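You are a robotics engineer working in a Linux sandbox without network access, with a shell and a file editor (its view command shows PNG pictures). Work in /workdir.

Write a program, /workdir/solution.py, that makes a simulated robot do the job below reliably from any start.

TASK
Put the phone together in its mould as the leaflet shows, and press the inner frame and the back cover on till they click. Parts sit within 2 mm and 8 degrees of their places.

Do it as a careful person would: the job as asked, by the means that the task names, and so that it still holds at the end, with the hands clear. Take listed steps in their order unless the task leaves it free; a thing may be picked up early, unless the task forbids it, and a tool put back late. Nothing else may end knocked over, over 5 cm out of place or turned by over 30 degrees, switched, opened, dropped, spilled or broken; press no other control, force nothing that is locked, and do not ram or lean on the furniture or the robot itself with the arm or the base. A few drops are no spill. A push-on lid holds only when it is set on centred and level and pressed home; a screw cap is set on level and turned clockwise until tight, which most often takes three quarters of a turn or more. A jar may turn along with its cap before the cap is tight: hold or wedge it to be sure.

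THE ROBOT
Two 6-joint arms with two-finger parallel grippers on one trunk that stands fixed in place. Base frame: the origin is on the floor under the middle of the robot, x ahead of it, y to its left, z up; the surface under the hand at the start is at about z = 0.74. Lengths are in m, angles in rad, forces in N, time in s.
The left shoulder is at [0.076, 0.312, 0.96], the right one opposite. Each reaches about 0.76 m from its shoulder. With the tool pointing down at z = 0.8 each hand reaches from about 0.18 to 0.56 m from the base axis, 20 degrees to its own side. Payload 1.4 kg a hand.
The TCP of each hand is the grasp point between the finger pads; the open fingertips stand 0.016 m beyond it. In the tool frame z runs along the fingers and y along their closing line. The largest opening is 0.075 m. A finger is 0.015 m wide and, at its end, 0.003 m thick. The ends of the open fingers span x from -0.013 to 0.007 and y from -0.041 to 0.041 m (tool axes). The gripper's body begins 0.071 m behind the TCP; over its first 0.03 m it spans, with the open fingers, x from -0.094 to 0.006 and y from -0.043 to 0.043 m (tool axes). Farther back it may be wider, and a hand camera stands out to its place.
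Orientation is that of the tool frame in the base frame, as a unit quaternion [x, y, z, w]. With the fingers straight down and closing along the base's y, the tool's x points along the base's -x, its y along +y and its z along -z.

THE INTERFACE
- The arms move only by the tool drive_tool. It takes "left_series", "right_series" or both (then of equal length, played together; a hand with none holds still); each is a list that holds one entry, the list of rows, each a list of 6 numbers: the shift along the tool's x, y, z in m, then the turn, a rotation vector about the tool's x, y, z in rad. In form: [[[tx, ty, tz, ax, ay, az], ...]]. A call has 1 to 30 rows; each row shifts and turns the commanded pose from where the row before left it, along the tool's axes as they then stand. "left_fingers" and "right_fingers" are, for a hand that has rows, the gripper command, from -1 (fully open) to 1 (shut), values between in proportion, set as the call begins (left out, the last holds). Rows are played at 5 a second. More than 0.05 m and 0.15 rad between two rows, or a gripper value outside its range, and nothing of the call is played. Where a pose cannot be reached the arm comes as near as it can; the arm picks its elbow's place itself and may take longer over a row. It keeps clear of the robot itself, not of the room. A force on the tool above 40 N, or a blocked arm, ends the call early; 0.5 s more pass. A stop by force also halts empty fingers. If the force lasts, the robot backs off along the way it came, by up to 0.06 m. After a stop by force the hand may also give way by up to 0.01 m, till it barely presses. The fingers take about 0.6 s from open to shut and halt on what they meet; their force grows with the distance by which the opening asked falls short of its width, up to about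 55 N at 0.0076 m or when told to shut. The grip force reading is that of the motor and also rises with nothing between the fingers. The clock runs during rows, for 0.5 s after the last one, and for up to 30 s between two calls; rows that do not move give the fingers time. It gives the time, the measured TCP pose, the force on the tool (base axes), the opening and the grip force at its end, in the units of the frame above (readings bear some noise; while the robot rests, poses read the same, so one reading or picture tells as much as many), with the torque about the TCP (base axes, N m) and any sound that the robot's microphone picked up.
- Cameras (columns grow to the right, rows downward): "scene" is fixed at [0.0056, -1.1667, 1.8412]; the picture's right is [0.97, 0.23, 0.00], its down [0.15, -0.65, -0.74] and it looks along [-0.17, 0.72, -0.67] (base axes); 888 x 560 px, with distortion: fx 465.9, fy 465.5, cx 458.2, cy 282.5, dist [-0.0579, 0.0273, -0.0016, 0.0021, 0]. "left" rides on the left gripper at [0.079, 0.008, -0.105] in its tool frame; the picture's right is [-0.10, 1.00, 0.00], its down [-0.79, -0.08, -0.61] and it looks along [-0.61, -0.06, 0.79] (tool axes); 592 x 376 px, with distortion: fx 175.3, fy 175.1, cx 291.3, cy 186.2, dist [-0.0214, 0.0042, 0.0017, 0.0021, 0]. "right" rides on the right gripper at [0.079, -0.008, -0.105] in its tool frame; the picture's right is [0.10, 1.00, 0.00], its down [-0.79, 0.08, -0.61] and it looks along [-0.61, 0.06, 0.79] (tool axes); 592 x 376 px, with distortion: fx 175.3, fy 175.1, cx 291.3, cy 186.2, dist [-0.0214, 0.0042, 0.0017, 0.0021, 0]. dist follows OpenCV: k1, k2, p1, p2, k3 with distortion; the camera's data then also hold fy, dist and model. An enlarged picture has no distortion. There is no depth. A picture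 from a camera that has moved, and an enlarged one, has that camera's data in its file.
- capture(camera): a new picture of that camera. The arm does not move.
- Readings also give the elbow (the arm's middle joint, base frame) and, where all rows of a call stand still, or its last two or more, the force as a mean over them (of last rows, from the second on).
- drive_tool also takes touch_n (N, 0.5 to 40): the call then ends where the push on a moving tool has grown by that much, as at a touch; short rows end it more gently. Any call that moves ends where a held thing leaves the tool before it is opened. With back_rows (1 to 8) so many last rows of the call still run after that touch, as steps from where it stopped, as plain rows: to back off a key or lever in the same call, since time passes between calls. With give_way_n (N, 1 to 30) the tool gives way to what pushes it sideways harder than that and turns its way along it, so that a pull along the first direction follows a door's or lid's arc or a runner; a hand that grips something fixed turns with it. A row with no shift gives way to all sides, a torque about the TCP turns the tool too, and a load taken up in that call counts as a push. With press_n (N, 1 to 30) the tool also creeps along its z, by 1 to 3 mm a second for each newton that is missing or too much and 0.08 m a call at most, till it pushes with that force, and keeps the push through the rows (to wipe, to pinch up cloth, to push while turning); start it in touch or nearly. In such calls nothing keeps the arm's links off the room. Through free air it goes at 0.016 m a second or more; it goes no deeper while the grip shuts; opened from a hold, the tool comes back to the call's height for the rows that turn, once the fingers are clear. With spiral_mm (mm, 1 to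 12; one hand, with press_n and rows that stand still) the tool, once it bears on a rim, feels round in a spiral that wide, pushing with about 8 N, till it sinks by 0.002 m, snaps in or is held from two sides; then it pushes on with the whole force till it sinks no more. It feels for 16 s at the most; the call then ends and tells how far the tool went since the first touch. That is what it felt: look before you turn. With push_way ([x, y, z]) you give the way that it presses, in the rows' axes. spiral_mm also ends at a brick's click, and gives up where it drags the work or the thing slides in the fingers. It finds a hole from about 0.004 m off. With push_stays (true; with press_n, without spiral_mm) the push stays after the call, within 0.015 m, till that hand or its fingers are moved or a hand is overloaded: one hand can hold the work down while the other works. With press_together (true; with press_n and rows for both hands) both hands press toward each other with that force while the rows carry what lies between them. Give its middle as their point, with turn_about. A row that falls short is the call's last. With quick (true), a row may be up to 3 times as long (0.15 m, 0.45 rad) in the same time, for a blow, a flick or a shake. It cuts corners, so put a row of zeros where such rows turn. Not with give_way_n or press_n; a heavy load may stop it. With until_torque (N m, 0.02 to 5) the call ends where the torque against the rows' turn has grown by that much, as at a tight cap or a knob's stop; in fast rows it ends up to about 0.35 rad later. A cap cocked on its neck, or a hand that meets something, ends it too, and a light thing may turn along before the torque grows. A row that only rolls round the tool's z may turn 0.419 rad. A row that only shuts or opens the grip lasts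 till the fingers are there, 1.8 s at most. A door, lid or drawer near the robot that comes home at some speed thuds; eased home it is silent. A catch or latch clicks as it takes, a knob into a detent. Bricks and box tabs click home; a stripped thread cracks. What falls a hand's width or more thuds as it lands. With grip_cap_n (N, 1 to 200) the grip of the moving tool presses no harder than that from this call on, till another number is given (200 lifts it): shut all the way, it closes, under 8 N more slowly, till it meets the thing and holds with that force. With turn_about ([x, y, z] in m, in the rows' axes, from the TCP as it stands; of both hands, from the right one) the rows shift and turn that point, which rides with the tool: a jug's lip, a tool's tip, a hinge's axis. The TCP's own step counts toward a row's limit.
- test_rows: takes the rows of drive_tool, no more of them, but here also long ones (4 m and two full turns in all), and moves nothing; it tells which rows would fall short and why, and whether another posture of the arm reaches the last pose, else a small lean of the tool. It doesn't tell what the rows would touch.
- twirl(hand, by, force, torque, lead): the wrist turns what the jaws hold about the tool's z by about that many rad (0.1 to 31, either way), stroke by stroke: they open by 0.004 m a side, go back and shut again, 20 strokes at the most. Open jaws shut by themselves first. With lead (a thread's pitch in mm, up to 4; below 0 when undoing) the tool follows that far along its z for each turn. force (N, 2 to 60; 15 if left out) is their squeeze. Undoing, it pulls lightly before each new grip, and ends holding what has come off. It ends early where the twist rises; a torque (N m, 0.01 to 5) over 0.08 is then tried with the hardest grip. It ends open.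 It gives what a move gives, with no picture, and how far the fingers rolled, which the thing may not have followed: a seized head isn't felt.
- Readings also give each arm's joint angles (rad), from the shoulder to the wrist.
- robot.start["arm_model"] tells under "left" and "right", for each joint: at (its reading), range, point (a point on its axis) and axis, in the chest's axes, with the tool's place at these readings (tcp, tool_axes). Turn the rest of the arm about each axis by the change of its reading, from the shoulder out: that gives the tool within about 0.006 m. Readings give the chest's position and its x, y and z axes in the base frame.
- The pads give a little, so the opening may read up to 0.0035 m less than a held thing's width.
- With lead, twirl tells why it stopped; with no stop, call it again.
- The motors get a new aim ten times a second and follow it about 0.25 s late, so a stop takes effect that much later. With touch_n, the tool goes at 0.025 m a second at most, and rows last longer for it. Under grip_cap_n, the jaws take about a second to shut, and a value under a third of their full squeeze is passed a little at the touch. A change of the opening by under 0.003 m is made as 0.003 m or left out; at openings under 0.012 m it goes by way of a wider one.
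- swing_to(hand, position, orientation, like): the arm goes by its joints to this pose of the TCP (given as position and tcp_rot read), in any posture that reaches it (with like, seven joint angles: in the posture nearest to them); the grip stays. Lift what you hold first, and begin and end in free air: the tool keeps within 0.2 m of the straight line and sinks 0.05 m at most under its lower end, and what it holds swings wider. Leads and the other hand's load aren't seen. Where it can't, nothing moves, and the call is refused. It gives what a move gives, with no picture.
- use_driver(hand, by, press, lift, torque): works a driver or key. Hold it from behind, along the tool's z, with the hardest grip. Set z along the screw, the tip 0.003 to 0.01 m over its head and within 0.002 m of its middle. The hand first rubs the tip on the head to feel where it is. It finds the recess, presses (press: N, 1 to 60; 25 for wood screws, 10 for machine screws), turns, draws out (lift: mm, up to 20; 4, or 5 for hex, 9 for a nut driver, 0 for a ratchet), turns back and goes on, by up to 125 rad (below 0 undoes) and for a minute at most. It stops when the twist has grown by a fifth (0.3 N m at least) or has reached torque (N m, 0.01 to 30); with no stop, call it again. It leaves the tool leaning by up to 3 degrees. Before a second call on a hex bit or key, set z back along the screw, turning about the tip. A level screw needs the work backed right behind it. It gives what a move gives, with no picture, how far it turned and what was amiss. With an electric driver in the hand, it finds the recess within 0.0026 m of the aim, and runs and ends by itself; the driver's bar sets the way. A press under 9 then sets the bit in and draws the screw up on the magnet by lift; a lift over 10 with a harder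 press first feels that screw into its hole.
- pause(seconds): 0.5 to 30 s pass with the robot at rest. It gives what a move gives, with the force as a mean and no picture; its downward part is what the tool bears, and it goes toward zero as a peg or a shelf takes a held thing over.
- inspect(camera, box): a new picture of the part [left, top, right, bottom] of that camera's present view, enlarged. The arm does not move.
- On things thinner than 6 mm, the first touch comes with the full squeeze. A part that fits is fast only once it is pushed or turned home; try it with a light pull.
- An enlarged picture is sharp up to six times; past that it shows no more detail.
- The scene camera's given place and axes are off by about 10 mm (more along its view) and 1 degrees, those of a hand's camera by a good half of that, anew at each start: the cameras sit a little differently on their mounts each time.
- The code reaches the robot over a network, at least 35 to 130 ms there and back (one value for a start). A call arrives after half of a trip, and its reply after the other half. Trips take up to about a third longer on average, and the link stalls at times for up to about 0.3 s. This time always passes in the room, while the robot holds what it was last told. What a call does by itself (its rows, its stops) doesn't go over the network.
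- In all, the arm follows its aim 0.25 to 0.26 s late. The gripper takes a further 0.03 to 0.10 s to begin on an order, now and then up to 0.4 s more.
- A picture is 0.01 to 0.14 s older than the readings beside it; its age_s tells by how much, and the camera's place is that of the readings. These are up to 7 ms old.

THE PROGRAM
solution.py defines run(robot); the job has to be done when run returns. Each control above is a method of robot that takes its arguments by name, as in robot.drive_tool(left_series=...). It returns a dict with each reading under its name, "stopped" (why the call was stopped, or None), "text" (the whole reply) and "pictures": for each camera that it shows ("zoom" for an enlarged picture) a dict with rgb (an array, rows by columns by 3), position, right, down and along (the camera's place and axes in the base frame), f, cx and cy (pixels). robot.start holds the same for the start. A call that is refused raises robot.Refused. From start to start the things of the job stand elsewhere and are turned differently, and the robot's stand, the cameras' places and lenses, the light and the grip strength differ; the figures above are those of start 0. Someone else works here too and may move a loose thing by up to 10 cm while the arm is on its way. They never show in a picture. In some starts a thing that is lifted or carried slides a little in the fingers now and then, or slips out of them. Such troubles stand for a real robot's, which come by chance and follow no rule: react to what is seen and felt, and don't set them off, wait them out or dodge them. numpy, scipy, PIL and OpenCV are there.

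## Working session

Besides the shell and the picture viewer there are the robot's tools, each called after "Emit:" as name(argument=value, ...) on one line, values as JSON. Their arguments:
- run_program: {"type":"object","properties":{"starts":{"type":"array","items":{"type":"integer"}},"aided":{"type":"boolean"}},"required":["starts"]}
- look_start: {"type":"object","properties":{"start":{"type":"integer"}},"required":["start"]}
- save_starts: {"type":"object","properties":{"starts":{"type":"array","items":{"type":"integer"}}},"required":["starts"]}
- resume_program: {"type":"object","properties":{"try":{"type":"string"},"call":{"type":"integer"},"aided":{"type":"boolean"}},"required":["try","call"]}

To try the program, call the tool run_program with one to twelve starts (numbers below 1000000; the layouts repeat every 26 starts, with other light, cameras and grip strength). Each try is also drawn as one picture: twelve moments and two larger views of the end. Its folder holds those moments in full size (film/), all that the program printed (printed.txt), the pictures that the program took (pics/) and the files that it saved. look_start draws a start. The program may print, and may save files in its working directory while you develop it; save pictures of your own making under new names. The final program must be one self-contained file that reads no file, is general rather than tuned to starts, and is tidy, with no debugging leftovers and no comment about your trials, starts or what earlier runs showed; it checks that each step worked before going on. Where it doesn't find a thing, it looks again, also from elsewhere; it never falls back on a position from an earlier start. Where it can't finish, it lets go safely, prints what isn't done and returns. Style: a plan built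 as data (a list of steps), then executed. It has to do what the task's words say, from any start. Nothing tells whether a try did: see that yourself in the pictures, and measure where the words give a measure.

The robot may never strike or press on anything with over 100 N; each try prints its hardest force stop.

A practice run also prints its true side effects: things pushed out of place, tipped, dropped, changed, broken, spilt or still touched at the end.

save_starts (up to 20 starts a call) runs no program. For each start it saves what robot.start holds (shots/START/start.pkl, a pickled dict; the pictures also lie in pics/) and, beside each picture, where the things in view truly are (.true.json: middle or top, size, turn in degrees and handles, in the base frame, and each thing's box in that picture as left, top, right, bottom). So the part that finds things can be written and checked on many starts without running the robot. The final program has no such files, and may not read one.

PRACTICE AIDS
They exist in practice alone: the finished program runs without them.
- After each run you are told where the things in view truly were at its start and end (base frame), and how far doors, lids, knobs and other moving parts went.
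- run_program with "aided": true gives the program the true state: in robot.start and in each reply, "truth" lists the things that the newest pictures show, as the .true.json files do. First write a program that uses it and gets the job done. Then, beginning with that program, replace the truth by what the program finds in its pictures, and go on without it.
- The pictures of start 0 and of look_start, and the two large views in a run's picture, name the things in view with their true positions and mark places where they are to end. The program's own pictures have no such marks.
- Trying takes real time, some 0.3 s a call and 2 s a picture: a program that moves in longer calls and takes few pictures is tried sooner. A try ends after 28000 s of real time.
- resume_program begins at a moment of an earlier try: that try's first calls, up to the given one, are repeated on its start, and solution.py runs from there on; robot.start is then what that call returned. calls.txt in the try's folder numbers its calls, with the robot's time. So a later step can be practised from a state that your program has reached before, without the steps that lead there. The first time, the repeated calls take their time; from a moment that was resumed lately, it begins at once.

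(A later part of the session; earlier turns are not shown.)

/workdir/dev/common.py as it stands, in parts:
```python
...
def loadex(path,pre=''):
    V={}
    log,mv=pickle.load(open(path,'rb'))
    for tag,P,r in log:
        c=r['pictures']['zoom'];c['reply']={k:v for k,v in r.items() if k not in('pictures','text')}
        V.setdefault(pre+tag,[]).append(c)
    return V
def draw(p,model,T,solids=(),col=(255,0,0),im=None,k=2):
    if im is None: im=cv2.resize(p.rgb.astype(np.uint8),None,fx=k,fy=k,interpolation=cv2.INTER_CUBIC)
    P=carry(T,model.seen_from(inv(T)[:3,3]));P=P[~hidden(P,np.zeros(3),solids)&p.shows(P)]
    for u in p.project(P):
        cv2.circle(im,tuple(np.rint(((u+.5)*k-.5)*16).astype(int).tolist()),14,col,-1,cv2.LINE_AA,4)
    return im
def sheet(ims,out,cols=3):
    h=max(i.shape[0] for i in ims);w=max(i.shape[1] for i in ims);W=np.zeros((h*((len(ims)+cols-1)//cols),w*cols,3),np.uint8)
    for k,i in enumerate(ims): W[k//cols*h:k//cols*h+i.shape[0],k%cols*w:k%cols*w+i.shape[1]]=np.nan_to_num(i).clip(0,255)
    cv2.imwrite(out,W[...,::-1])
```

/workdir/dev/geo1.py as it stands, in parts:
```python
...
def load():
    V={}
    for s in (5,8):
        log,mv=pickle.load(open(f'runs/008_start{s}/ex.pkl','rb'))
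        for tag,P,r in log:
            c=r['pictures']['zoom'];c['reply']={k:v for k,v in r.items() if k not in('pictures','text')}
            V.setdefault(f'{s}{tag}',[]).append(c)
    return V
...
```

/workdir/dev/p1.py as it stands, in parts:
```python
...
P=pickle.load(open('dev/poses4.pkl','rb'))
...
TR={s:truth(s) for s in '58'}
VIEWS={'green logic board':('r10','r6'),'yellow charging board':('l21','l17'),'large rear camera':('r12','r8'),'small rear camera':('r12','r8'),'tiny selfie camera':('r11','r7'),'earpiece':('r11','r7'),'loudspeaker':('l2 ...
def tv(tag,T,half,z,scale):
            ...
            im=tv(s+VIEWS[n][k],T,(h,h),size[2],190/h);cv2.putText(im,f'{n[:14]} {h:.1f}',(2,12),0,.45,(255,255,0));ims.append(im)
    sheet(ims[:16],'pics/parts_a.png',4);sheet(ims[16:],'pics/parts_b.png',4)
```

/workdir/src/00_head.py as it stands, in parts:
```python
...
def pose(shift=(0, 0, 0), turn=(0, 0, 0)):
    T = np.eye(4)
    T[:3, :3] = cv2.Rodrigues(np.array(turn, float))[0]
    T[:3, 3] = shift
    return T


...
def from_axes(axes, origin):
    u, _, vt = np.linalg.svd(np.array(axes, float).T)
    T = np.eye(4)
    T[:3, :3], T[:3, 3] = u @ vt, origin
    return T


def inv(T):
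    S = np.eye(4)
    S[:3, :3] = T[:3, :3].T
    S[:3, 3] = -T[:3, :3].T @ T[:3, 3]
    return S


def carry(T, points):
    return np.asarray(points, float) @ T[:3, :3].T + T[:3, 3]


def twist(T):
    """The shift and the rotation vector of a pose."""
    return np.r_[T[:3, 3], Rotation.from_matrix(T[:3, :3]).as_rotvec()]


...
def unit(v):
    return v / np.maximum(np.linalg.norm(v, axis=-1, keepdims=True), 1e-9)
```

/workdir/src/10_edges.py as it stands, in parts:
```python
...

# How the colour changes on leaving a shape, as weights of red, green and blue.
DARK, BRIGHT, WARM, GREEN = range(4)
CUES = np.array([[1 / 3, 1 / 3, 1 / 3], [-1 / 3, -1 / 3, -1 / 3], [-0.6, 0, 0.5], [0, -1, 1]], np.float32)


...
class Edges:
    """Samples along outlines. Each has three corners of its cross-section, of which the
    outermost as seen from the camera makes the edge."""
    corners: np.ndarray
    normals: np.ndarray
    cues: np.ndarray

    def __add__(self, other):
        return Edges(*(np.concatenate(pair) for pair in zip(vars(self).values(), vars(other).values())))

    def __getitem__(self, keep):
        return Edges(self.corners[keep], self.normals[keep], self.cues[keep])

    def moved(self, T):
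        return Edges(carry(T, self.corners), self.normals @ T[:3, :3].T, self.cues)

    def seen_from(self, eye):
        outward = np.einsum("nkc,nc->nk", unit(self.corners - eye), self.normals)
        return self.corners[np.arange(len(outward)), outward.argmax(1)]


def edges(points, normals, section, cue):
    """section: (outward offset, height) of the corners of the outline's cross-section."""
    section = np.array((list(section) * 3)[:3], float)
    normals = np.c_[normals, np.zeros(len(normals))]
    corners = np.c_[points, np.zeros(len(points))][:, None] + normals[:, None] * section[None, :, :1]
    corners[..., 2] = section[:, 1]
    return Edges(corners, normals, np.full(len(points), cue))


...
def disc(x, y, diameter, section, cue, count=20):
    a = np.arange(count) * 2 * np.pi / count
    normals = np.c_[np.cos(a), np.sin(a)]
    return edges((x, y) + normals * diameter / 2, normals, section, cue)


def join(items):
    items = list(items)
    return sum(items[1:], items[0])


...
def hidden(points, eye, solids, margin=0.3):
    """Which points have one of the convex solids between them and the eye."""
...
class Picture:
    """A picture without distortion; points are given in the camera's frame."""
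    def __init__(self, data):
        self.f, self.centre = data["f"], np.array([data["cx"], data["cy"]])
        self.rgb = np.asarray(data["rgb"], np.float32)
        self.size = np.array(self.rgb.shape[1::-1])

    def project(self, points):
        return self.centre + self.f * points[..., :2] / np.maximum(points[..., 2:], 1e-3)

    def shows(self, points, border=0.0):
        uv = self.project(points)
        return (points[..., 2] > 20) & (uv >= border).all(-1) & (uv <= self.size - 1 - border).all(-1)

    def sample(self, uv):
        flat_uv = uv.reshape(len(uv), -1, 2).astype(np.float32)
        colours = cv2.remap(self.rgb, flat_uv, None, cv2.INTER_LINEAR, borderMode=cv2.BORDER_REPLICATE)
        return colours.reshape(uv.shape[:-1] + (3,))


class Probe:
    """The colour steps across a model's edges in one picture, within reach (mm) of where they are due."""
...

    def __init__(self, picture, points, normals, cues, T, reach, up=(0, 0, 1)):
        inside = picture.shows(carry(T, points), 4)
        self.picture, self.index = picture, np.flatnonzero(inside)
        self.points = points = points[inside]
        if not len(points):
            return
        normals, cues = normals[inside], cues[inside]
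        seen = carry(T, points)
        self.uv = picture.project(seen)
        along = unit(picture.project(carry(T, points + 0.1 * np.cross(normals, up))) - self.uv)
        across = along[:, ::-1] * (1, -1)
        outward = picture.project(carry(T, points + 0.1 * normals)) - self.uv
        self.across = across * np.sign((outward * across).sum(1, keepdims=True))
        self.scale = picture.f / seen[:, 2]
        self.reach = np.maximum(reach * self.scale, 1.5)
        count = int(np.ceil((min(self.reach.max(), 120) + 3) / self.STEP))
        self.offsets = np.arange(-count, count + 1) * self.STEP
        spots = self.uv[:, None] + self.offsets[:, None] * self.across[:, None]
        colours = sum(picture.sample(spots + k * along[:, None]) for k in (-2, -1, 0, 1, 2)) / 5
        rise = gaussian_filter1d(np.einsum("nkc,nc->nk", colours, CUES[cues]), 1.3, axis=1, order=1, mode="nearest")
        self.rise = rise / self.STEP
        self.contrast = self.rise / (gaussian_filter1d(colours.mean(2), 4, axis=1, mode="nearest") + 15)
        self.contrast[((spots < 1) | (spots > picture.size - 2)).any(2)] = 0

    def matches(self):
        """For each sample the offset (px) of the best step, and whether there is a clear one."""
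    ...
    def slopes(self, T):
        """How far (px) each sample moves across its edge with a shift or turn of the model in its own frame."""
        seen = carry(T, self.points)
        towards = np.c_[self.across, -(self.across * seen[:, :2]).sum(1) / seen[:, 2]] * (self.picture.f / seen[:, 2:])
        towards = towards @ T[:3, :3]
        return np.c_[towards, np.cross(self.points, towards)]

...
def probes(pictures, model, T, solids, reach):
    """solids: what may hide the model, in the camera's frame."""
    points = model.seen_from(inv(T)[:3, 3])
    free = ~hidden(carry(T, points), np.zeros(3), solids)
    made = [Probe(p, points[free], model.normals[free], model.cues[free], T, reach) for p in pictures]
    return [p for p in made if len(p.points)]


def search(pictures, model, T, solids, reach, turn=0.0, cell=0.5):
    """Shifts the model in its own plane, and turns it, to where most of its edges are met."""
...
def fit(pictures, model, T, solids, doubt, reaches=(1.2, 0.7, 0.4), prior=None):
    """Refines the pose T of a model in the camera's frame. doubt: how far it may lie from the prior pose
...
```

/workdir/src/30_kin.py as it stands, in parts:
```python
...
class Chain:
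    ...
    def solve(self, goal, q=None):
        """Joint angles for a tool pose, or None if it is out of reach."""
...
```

View /workdir/pics/fing.png

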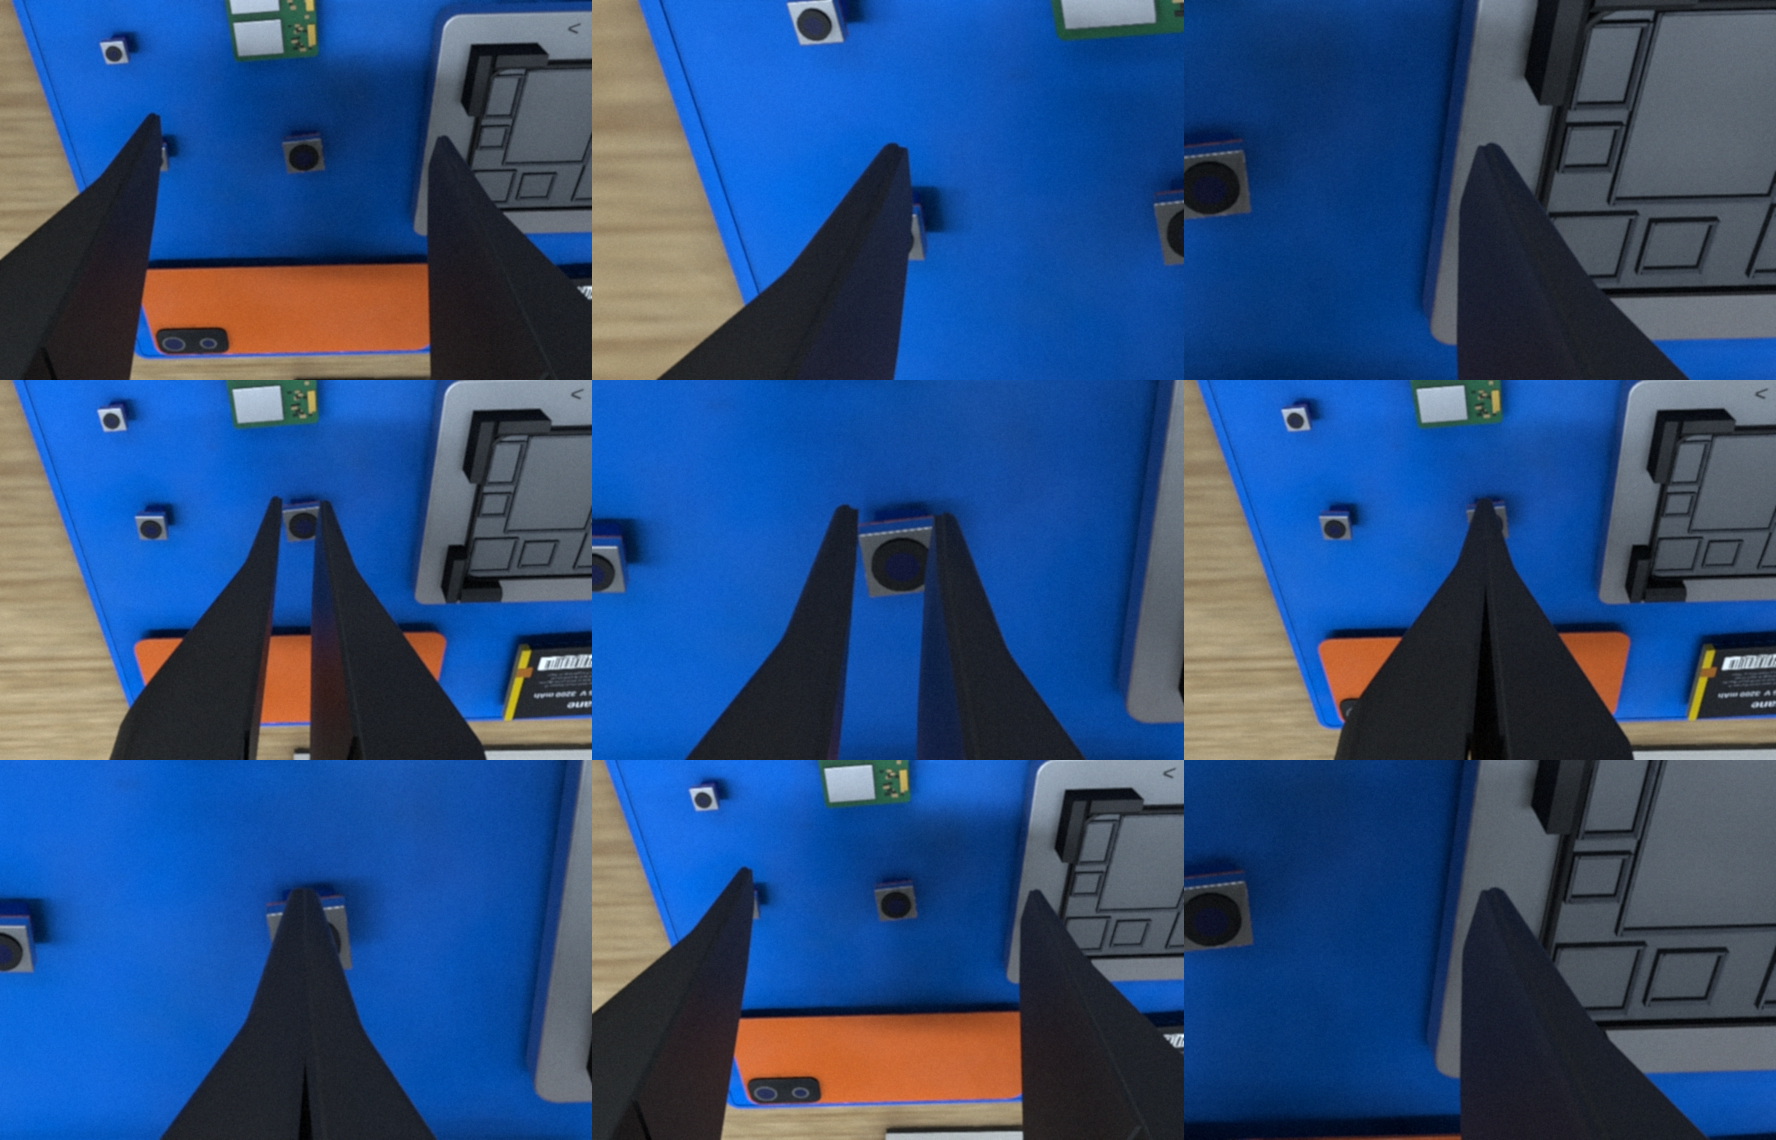

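```bash
cd /workdir; python3 - <<'E'
import re
s=open('src/10_edges.py').read()
s=s.replace('''# How the colour changes on leaving a shape, as weights of red, green and blue.
DARK, BRIGHT, WARM, GREEN = range(4)
CUES = np.array([[1 / 3, 1 / 3, 1 / 3], [-1 / 3, -1 / 3, -1 / 3], [-0.6, 0, 0.5], [0, -1, 1]], np.float32)
''','''# How the colour changes on leaving a shape, as weights of red, green and blue. ANY takes any change.
DARK, BRIGHT, WARM, RED, ANY = range(5)
CUES = np.array([[1, 1, 1], [-1, -1, -1], [-1.8, 0, 1.5], [-1.5, 1.5, 1], [0, 0, 0]], np.float32) / 3
''')
s=s.replace('''    normals: np.ndarray
    cues: np.ndarray
''','''    normals: np.ndarray
    tangents: np.ndarray
    cues: np.ndarray
''')
s=s.replace("return Edges(self.corners[keep], self.normals[keep], self.cues[keep])","return Edges(*(column[keep] for column in vars(self).values()))")
s=s.replace("return Edges(carry(T, self.corners), self.normals @ T[:3, :3].T, self.cues)","return Edges(carry(T, self.corners), self.normals @ T[:3, :3].T, self.tangents @ T[:3, :3].T, self.cues)")
s=s.replace("return Edges(corners, normals, np.full(len(points), cue))","return Edges(corners, normals, np.cross(normals, (0, 0, 1)), np.full(len(points), cue))")
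s=s.replace('''def join(items):''','''def ridge(a, b, normal, count):
    """A dark edge in space from a to b, without its very ends."""
    points = np.linspace(a, b, count + 2)[1:-1]
    tangent = unit(np.subtract(b, a))
    normal = unit(normal - tangent * (tangent @ normal))
    return Edges(np.stack([points] * 3, 1), np.tile(normal, (count, 1)), np.tile(tangent, (count, 1)),
                 np.full(count, DARK))


def join(items):''')
s=s.replace("def __init__(self, picture, points, normals, cues, T, reach, up=(0, 0, 1)):","def __init__(self, picture, points, model, T, reach):")
s=s.replace("normals, cues = normals[inside], cues[inside]","model = model[inside]")
s=s.replace("points + 0.1 * np.cross(normals, up)","points + 0.1 * model.tangents").replace("points + 0.1 * normals","points + 0.1 * model.normals")
s=s.replace('''        rise = gaussian_filter1d(np.einsum("nkc,nc->nk", colours, CUES[cues]), 1.3, axis=1, order=1, mode="nearest")
        self.rise = rise / self.STEP
''','''        change = gaussian_filter1d(colours, 1.3, axis=1, order=1, mode="nearest") / self.STEP
        self.rise = np.where(model.cues[:, None] == ANY, np.sqrt((change ** 2).mean(2)),
                             np.einsum("nkc,nc->nk", change, CUES[model.cues]))
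''')
s=s.replace("Probe(p, points[free], model.normals[free], model.cues[free], T, reach)","Probe(p, points[free], model[free], T, reach)")
s=s.replace("""        self.picture, self.index = picture, np.flatnonzero(inside)
""","""        self.picture, self.index = picture, np.flatnonzero(inside)
""")
open('src/10_edges.py','w').write(s)
E
cat > dev/refine.py <<'E'
from common import *
def refine(make,p0,sig,groups,reaches,verbose=True):
    """groups: dict(T,doubt,views=[(pics,arg,solids)]); make(p,arg)->Edges with constant count"""
    names=list(p0);p=np.array([p0[k] for k in names],float);pp=p.copy();sg=np.array([sig.get(k,2.0) for k in names]);n=len(p)
    for g in groups: g.setdefault('prior',g['T'].copy())
    mk=lambda p,a:make(dict(zip(names,p)),a)
    for reach in reaches:
        A=[];b=[];sc=[];own=[]
        for gi,g in enumerate(groups):
            T=g['T'];eye=inv(T)[:3,3]
            for pics,arg,solids in g['views']:
                m=mk(p,arg);P=m.seen_from(eye);free=~hidden(carry(T,P),np.zeros(3),solids)
                dP=np.array([(mk(p+1e-3*e,arg).seen_from(eye)-P)/1e-3 for e in np.eye(n)])[:,free].clip(-100,100)
                for pic in pics:
                    pr=Probe(pic,P[free],m[free],T,reach)
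                    if not len(pr.points): continue
                    off,ok=pr.matches();S=pr.slopes(T);J=np.zeros((len(off),n+6*len(groups)))
                    J[:,:n]=np.einsum('pnc,nc->np',dP[:,pr.index],S[:,:3]);J[:,n+6*gi:n+6*gi+6]=S
                    A.append(J[ok]);b.append(off[ok]);sc.append(pr.scale[ok]);own.append(ok)
        A=np.concatenate(A);b=np.concatenate(b);sc=np.concatenate(sc)
        K=1/np.r_[sg,np.concatenate([g['doubt'] for g in groups])]**2
        st=np.r_[p-pp,np.concatenate([twist(inv(g['prior'])@g['T']) for g in groups])];x=np.zeros(len(K))
        for w in (reach,reach/2,reach/3,reach/4):
            W=1/(1+((b-A@x)/np.maximum(w*sc,.5))**2)**2/np.hypot(.3,.05*sc)**2
            N=A.T@(A*W[:,None])+np.diag(K);x=np.linalg.solve(N,A.T@(W*b)-K*st)
        p+=x[:n]
        for gi,g in enumerate(groups): g['T']=g['T']@pose(x[n+6*gi:n+6*gi+3],x[n+6*gi+3:n+6*gi+6])
    sd=np.sqrt(np.diag(np.linalg.inv(N)))
    if verbose: print(' '.join(f'{k}={v:.2f}({s*100:.0f})' for k,v,s in zip(names,p,sd)),'| med miss mm %.3f'%np.median(abs(b-A@x)/sc),'clear %.2f'%np.concatenate(own).mean())
    return dict(zip(names,p))
E
cat > dev/f1.py <<'E'
from refine import *
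V={**loadex('runs/008_start5/ex.pkl','5'),**loadex('runs/008_start8/ex.pkl','8')}
def mount(side):
    s=1 if side=='r' else -1
    return from_axes([[0.0967*s,0.9953,0.0005*s],[-0.7871,0.0768*s,-0.6121],[-0.6092,0.0588*s,0.7908]],(79,-7.4*s,-104.75))
def make(p,w):
    out=[]
    for s in(-1,1):
        Y=lambda t:s*(w/2+t+p['gap'])
        of0=(p['xf0'],Y(p['t0']),16);of1=(p['xf1'],Y(p['t1']),p['z1']);of2=(p['xf2'],Y(p['t2']),-30)
        out+=[ridge(of0,of1,np.array([0,s,0.]),20),ridge(of1,of2,np.array([0,s,0.]),20)]
        out+=[ridge((p['xf0'],Y(0),16),of0,np.array([.5,0,1.]),4)]
        if w>50:
            b0=(p['xb0'],Y(0),16);b1=(p['xb1'],Y(0),-10)
            out+=[ridge((p['xt'],Y(0),16),b0,np.array([0,-s,0.]),10),ridge(b0,b1,np.array([0,-s,0.]),20)]
    return join(out)
W=[75,75,75,56.25,56.25,37.5,37.5,22.5,22.5,9.4,9.4,0,0,75,75,75]
p0=dict(xf0=5,xf1=5,xf2=5,t0=2.2,t1=5.5,z1=-2,t2=15,xb0=-6,xb1=-30,gap=0,xt=5)
groups=[]
for t in('5Fr','5Fl','8Fr','8Fl'):
    T=inv(mount(t[2]));pics=[Picture(c) for c in V[t]]
    # coarse: brute force shift in camera frame
    best=(-1,None)
    for dz in(-6,-3,0,3,6):
      for dx in np.arange(-8,8.1,1):
        for dy in np.arange(-8,8.1,1):
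            Tt=pose((dx,dy,dz))@T;sc=0
            for k in(0,11):
                m=make(p0,W[k]);P=m.corners[:,0];pic=pics[k]
                a=pic.sample(pic.project(carry(Tt,P+.8*m.normals))).mean(-1);b=pic.sample(pic.project(carry(Tt,P-.8*m.normals))).mean(-1);sc+=np.clip((a-b)/(a+b),-.3,.3).sum()
            if sc>best[0]: best=(sc,Tt,(dx,dy,dz))
    print(t,best[0],best[2])
    groups.append(dict(T=best[1],prior=T,doubt=[5,5,5,.008,.008,.008],views=[([pics[k]],W[k],[]) for k in range(13)]))
p=refine(make,p0,dict(xf0=.01,xb1=5,xf2=5,t2=5),groups,(2,1.5,1.5,1,1,.6,.4,.4))
for g in groups: print(twist(inv(g['prior'])@g['T'])*[1,1,1,57,57,57])
g=groups[3];sheet([draw(g['views'][k][0][0],make(p,W[k]),g['T'],k=1.5) for k in(0,1,2,12)],'pics/fing.png',2)
pickle.dump([g['T'] for g in groups],open('dev/fingT.pkl','wb'))
E
python3 dev/f1.py
```

```text
5Fr 52.50183 (np.float64(0.0), np.float64(5.0), -3)
5Fl 50.349907 (np.float64(2.0), np.float64(-3.0), -6)
8Fr 41.166103 (np.float64(5.0), np.float64(3.0), -6)
8Fl 45.295242 (np.float64(1.0), np.float64(-1.0), 6)
xf0=5.00(1) xf1=4.67(10) xf2=4.75(17) t0=2.91(1) t1=7.84(2) z1=-11.49(7) t2=15.29(4) xb0=-6.92(8) xb1=-27.97(18) gap=0.26(2) xt=5.00(200) | med miss mm 0.051 clear 0.83
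[-3.01  0.02 -2.55  0.18 -0.25 -0.24]
[ 4.75  2.38  1.09  0.26 -0.7  -0.66]
[-0.63  4.53  0.7  -0.02 -0.4  -0.51]
[-4.65  0.05 10.84 -0.19 -0.06 -0.17]
```

View /workdir/pics/fing.png

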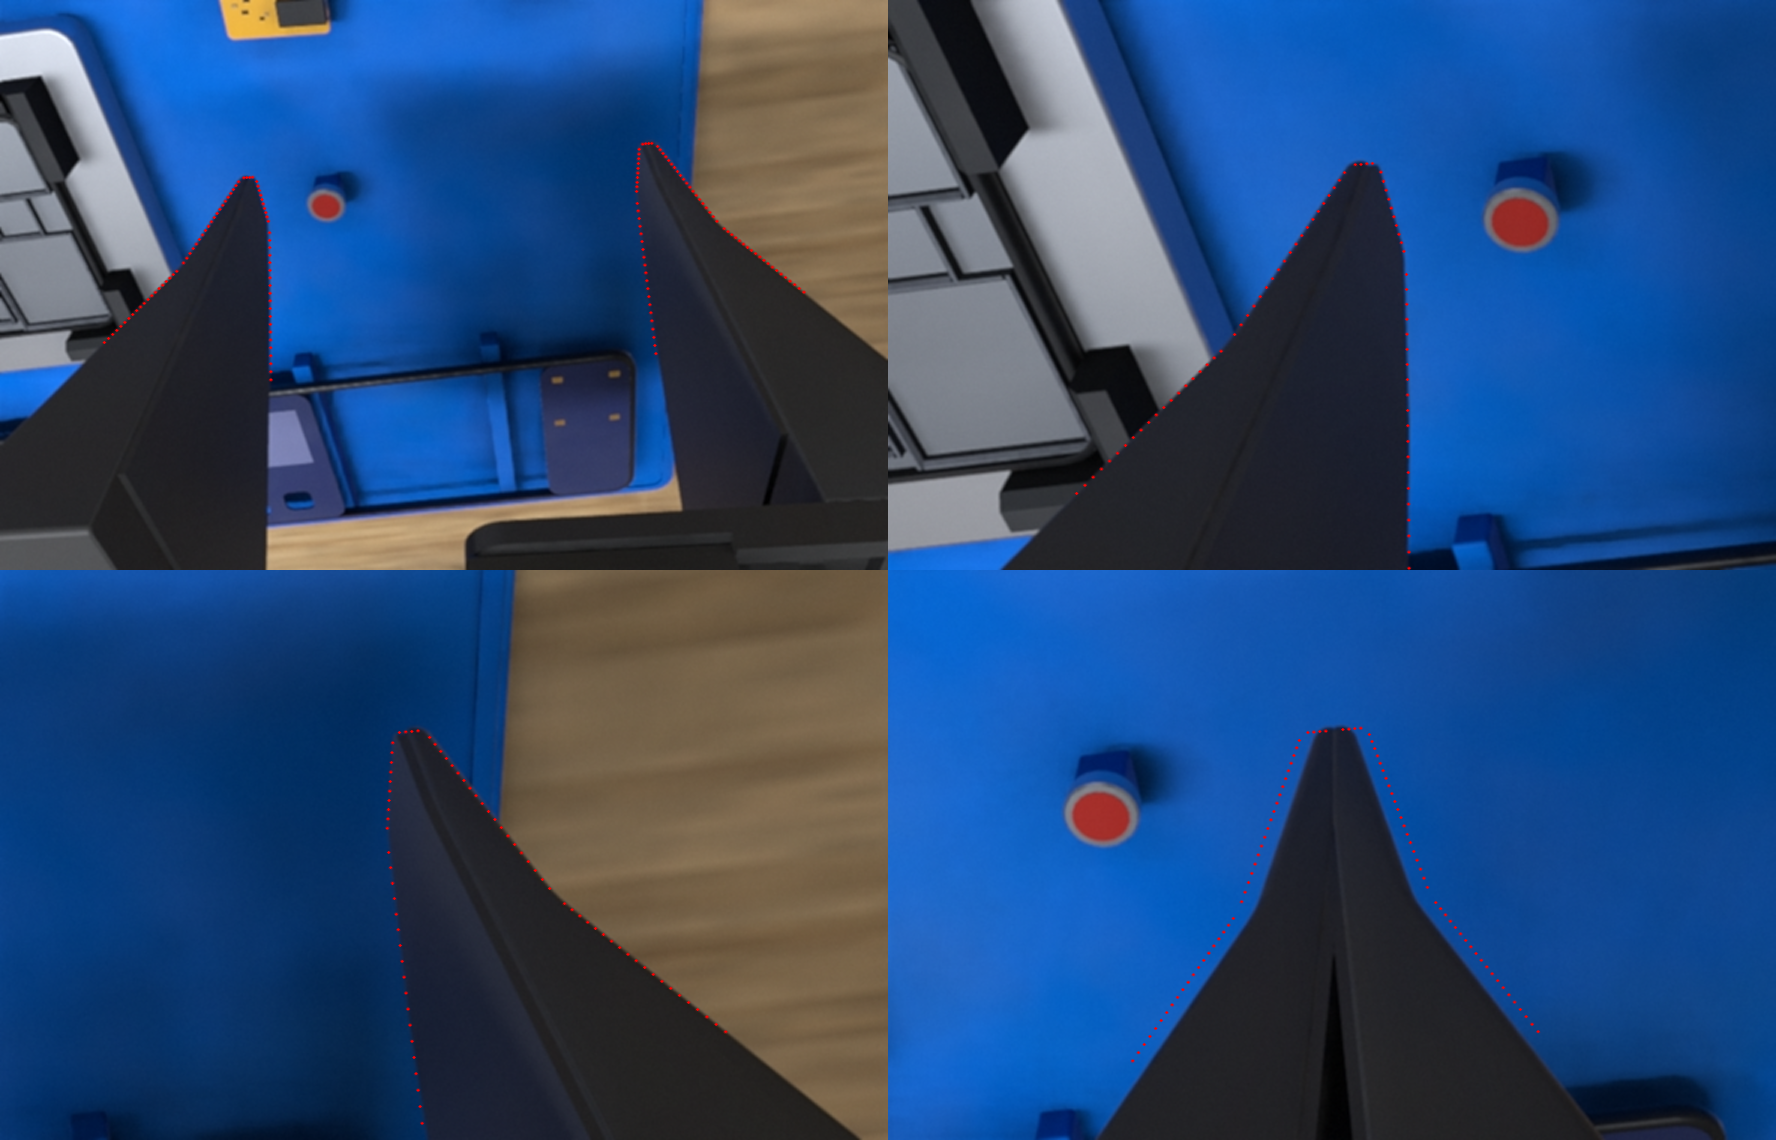

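```bash
cd /workdir; sed -i "s/Y=lambda t:s\*(w\/2+t+p\['gap'\])/Y=lambda t:s*(w\/2+t+p['gap']+p.get('g%d'%w,0))/; s/gap=0,xt=5)/gap=0,xt=5,g0=-.8,g37=0,g56=0,g22=0)/" dev/f1.py; python3 dev/f1.py; python3 - <<'E'
import pickle
for t,q,r in pickle.load(open('/workdir/runs/011_start5/ex.pkl','rb')):
    if t=='finger': print(r['right_grip_width'],r['right_gripper_force'])
for s in '58':
  log,mv=pickle.load(open(f'/workdir/runs/008_start{s}/ex.pkl','rb'));print([(m[-1][m[0]+'_grip_width'],m[-1][m[0]+'_gripper_force']) for m in mv if m[-1][m[0]+'_grip_width']<.074])
E
```

```text
5Fr 58.30207 (np.float64(0.0), np.float64(5.0), -3)
5Fl 54.664803 (np.float64(2.0), np.float64(-3.0), -6)
8Fr 49.499603 (np.float64(5.0), np.float64(1.0), 0)
8Fl 45.554752 (np.float64(1.0), np.float64(-1.0), 6)
xf0=5.00(1) xf1=5.06(10) xf2=5.20(16) t0=2.71(1) t1=7.60(2) z1=-11.98(6) t2=14.91(3) xb0=-6.61(6) xb1=-28.45(17) gap=0.48(1) xt=5.00(200) g0=-1.49(1) g37=0.04(0) g56=-0.25(0) g22=-0.01(0) | med miss mm 0.031 clear 0.96
[-3.26  0.03 -2.17  0.15  0.1  -0.24]
[ 4.49  2.38  1.53  0.3  -0.3  -0.58]
[-0.9   4.56  1.12 -0.06 -0.07 -0.53]
[-4.92  0.05 11.35 -0.16  0.39 -0.1 ]
0.038 0.2
0.075 0.1
0.019 0.0
0.075 0.0
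[(0.056, 0.0), (0.038, 0.1), (0.023, 0.0), (0.01, 0.1), (0.0, 43.7), (0.056, 0.1), (0.038, 0.1), (0.023, 0.1), (0.01, 0.0), (0.0, 43.9)]
[(0.056, 0.1), (0.038, 0.0), (0.0229, 0.0), (0.0099, 0.1), (0.0, 41.2), (0.056, 0.0), (0.038, 0.0), (0.0229, 0.2), (0.0099, 0.0), (0.0, 41.1)]
```

View /workdir/pics/fing.png

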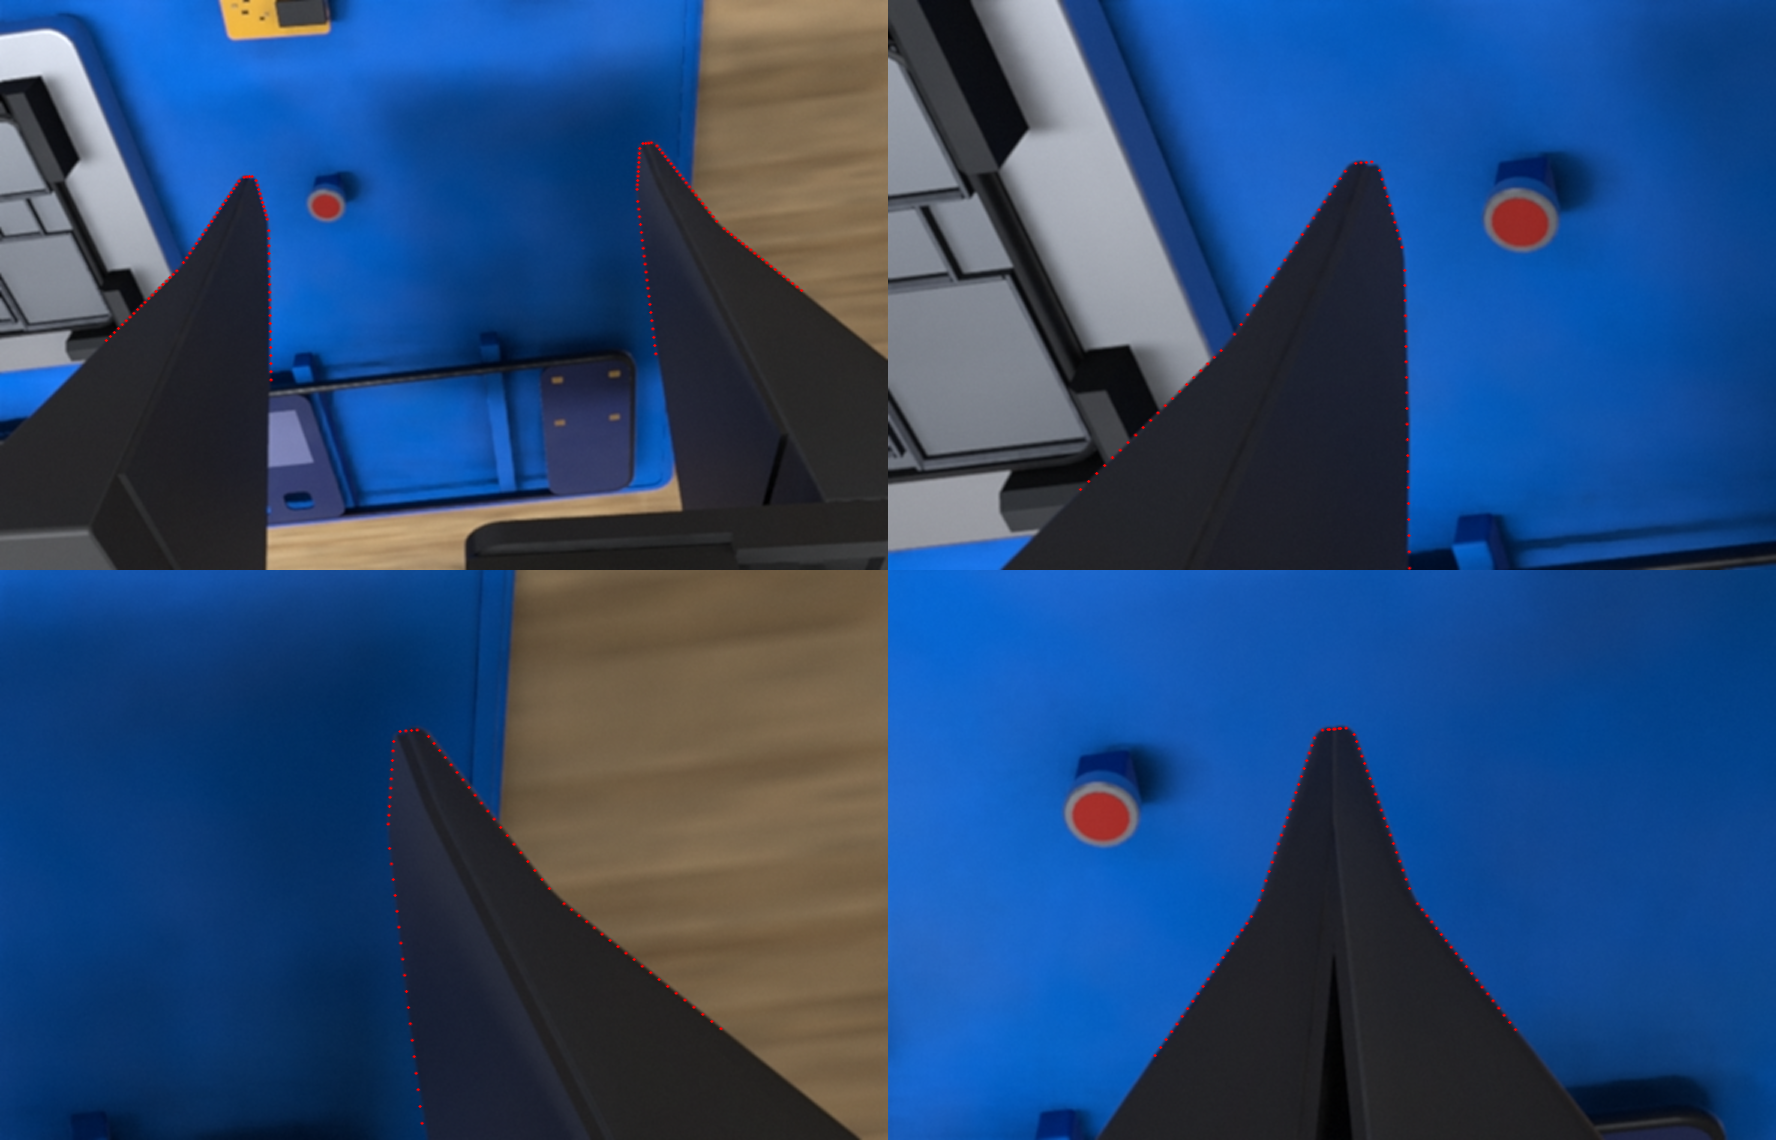

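```bash
cd /workdir; sed -i "s/^W=.*/W=[75,75,75,56,56,38,38,23,23,10,10,0,0,75,75,75]/; s/g37=0,g56=0,g22=0/g38=0,g56=0,g23=0/; s/,xt=5,/,/; s/p\['xt'\]/p['xf0']/" dev/f1.py; python3 dev/f1.py | tail -5
```

```text
xf0=5.00(1) xf1=5.05(10) xf2=5.20(16) t0=2.69(1) t1=7.53(2) z1=-11.72(6) t2=14.95(3) xb0=-6.52(6) xb1=-28.32(17) gap=0.13(1) g0=-1.13(1) g38=-0.04(0) g56=-0.03(0) g23=-0.02(0) | med miss mm 0.031 clear 0.96
[-2.55 -0.04 -3.26  0.15  0.09 -0.24]
[ 5.13  2.43  0.41  0.3  -0.3  -0.58]
[-0.21  4.45  0.01 -0.06 -0.07 -0.53]
[-4.2   0.12 10.14 -0.16  0.39 -0.1 ]
```

```bash
cd /workdir; cat > dev/p3.py <<'E'
from refine import *
from p1 import V,P,TR,VIEWS
def R(x,y,w,h,sec,cue,trim=.8,n=10,sides='NSEW',hole=False):
    out=[]
    for side in sides:
        nn=np.array({"N": (0, 1), "S": (0, -1), "E": (1, 0), "W": (-1, 0)}[side], float)
        mid=np.array([x,y])+nn*(w/2,h/2);half=np.abs(nn[::-1])*(w/2-trim,h/2-trim)
        out.append(edges(np.linspace(mid-half,mid+half,n),np.tile(-nn if hole else nn,(n,1)),sec,cue))
    return join(out)
def B(p,k,z,cue,trim=.8,n=10,sides='NSEW',hole=False):
    x0,x1,y0,y1=(p[k+c] for c in 'wesn');return R((x0+x1)/2,(y0+y1)/2,x1-x0,y1-y0,z,cue,trim,n,sides,hole)
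def box(k,*v): return dict(zip((k+c for c in 'wesn'),v))
M={}
M['green logic board']=(lambda p,a:R(0,0,30+p['d'],39+p['d'],[(0,0),(0,p['t'])],WARM,2,20)+B(p,'a',[(0,p['z'])],ANY)+B(p,'b',[(0,p['z'])],ANY)+B(p,'g',[(0,p['zg'])],WARM,.5,4,'NSE')+B(p,'h',[(0,p['zg'])],WARM,.5,4,'NSE'),
  dict(d=0,t=1.2,z=3.8,zg=2,**box('a',-2.6,13.1,4.9,16.5),**box('b',-2.6,13.1,-16.8,1.6),**box('g',-13.5,-11.3,7.7,14.7),**box('h',-13.5,-11.3,-4.2,2.8)))
M['yellow charging board']=(lambda p,a:R(0,0,24+p['d'],28+p['d'],[(0,0),(0,p['t'])],WARM,2,20)+B(p,'a',[(0,p['t']),(0,p['z'])],DARK,sides='NSE')+B(p,'b',[(0,p['t']+.8),(0,p['z']-.8)],ANY,1.5,sides='NSE'),
  dict(d=0,t=1.2,z=3.8,**box('a',-11.9,-.8,5.2,11),**box('b',-12,-5,-12.5,-4.2)))
def cam(w,H):
    return (lambda p,a:R(0,0,w+p['d'],w+p['d'],[(0,p['t'])],ANY,.8,14)+disc(0,0,p['D'],[(0,p['t']),(0,H)],DARK,32)+R(0,0,w+p['d'],w+p['d'],[(0,p['t']),(0,.1)],WARM,.8,14),dict(d=0,t=H-1,D=w*.76))
M['large rear camera']=cam(15,5.5);M['small rear camera']=cam(11,5);M['tiny selfie camera']=cam(8,4)
def spk(w,h,a,b): return (lambda p,_:R(0,0,w+p['d'],h+p['d'],[(0,.4),(0,3.6)],DARK,1.2,14)+R(p['x'],p['y'],p['a'],p['b'],[(0,p['z'])],BRIGHT,1.3,14),dict(d=0,x=0,y=0,a=a,b=b,z=4))
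M['earpiece']=spk(8.5,15,5.5,11);M['loudspeaker']=spk(24,19,15,13.4)
M['vibration motor']=(lambda p,a:disc(0,0,p['D'],[(0,p['z'])],RED,32)+disc(0,0,10+p['d'],[(0,p['t'])],WARM,32),dict(D=7.6,z=4,d=0,t=3.6))
M['slim battery']=(lambda p,a:R(-2,0,66+p['d'],55.6+p['d'],[(0,.3),(0,3.7)],DARK,2,25,'NSW')+B(p,'a',[(0,p['z'])],BRIGHT)+R(p['sx'],9,p['sw'],36,[(0,4)],WARM,0,20,'W')+R(33,0,4,56,[(0,0),(0,4)],WARM,2,25,'E'),dict(d=0,z=4,sx=33,sw=4,**box('a',-5.3,25,-22.5,-13.4)))
M['dark blue inner frame']=(lambda p,a:R(0,0,150+p['d'],68+p['d'],[(0,p['b']),(0,p['t'])],DARK,9,30)+B(p,'a',[(0,p['z'])],BRIGHT)+join(R(x+p['gx'],y+p['gy'],p['gw'],p['gh'],[(0,p['z'])],WARM,.5,2) for x in(-68,-50,67.5) for y in(-6,-26))+R(-8+p['wx'],0,p['ww'],64,[(0,p['z']),(0,p['z']-p['th'])],DARK,7,20,'EW',True)+R(-8,0,74,p['wh'],[(0,p['b']),(0,p['t'])],DARK,7,20,'NS',True),
  dict(d=0,b=.5,t=3.3,z=3.8,gx=0,gy=0,gw=3,gh=2.2,wx=0,ww=74,wh=64,th=.8,**box('a',34.5,58.5,-24.5,1.5)))
M['orange back cover']=(lambda p,a:R(0,0,150+p['d'],68+p['d'],[(0,0),(0,p['t'])],WARM,9,30)+B(p,'a',[(0,p['t']),(0,p['z'])],ANY,4.5)+disc(45,21,p['D1'],[(0,p['z'])],BRIGHT)+disc(63.5,21,p['D2'],[(0,p['z'])],BRIGHT),dict(d=0,t=1.5,z=3,D1=9,D2=12,**box('a',34,72,10,31)))
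ims=[]
for n,(make,p0) in M.items():
    if len(sys.argv)>1 and not any(a in n for a in sys.argv[1:]): continue
    groups=[]
    for s in '58':
        for tag in VIEWS[n]:
            t=s+tag;pics=[Picture(c) for c in V[t]];T=P[t]@TR[s][n][0];pics=[p for p in pics if p.f>330 and p.shows(T[:3,3][None],-80)[0] or (p.f>330 and TR[s][n][1][0]>100)]
            m=make(p0,0);T1=search(pics,m,T,[],3,0,.3);f=fit(pics,m,T1,[],[2,2,1,.005,.005,.05],(1,.6))
            groups.append(dict(T=f.T,doubt=[2,2,.5 if tag==VIEWS[n][0] else 2,.004,.004,.05],views=[(pics,0,[])]))
    print(n);p=refine(make,p0,dict(d=.3),groups,(.9,.7,.5,.4,.3,.3))
    for g in groups[::3]:
        m=make(p,0);Pm=carry(g['T'],m.seen_from(inv(g['T'])[:3,3]));pic=max(g['views'][0][0],key=lambda q:q.shows(Pm).sum()*q.f);uv=pic.project(Pm[pic.shows(Pm)]);lo=np.maximum(uv.min(0)-12,0);hi=uv.max(0)+12;k=380/(hi-lo).max()
        im=draw(pic,m,g['T'],k=k);ims.append(im[int(lo[1]*k):int(hi[1]*k),int(lo[0]*k):int(hi[0]*k)])
sheet(ims,'pics/parts_a.png',5)
E
python3 dev/p3.py
```

```text
green logic board
d=0.17(6) t=0.11(9) z=2.19(6) zg=1.21(8) aw=-2.98(2) ae=13.02(3) as=4.63(2) an=16.54(3) bw=-2.90(2) be=12.99(3) bs=-17.51(3) bn=1.40(2) gw=-13.50(200) ge=-11.86(3) gs=7.39(3) gn=14.59(4) hw=-13.50(200) he=-11.88(3) hs=-4.68(2) hn=2.60(3) | med miss mm 0.057 clear 0.99
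yellow charging board
d=0.14(6) t=0.90(8) z=4.01(6) aw=-11.90(200) ae=-0.89(2) as=5.12(2) an=10.86(3) bw=-12.00(200) be=-5.21(3) bs=-12.12(3) bn=-4.42(2) | med miss mm 0.021 clear 0.98
large rear camera
d=-0.10(3) t=4.27(3) D=11.91(3) | med miss mm 0.038 clear 0.97
small rear camera
d=-0.14(3) t=3.62(6) D=8.40(3) | med miss mm 0.047 clear 0.91
tiny selfie camera
d=-0.06(2) t=3.51(4) D=5.55(2) | med miss mm 0.047 clear 0.95
earpiece
d=-0.09(2) x=-0.02(1) y=0.06(1) a=5.43(2) b=10.74(3) z=4.00(4) | med miss mm 0.033 clear 0.97
loudspeaker
d=-0.14(4) x=-0.04(1) y=0.08(1) a=15.09(3) b=13.50(3) z=4.04(4) | med miss mm 0.018 clear 0.94
vibration motor
D=7.54(6) z=4.19(119) d=-0.06(7) t=3.62(120) | med miss mm 0.026 clear 1.00
slim battery
d=-0.12(8) z=3.94(4) sx=33.02(89) sw=3.99(179) aw=-5.37(3) ae=25.00(3) as=-22.50(4) an=-13.44(3) | med miss mm 0.031 clear 0.90
dark blue inner frame
d=-0.02(4) b=-0.76(33) t=2.95(33) z=4.17(33) gx=0.01(2) gy=0.22(1) gw=3.25(2) gh=2.29(2) wx=-0.27(3) ww=71.83(4) wh=64.92(3) th=-0.53(58) aw=34.60(3) ae=58.68(3) as=-24.84(2) an=1.22(2) | med miss mm 0.082 clear 0.91
orange back cover
d=-0.04(3) t=1.49(14) z=3.67(13) D1=8.97(2) D2=12.17(2) aw=34.67(2) ae=72.41(2) as=9.68(2) an=30.39(2) | med miss mm 0.053 clear 1.00
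```

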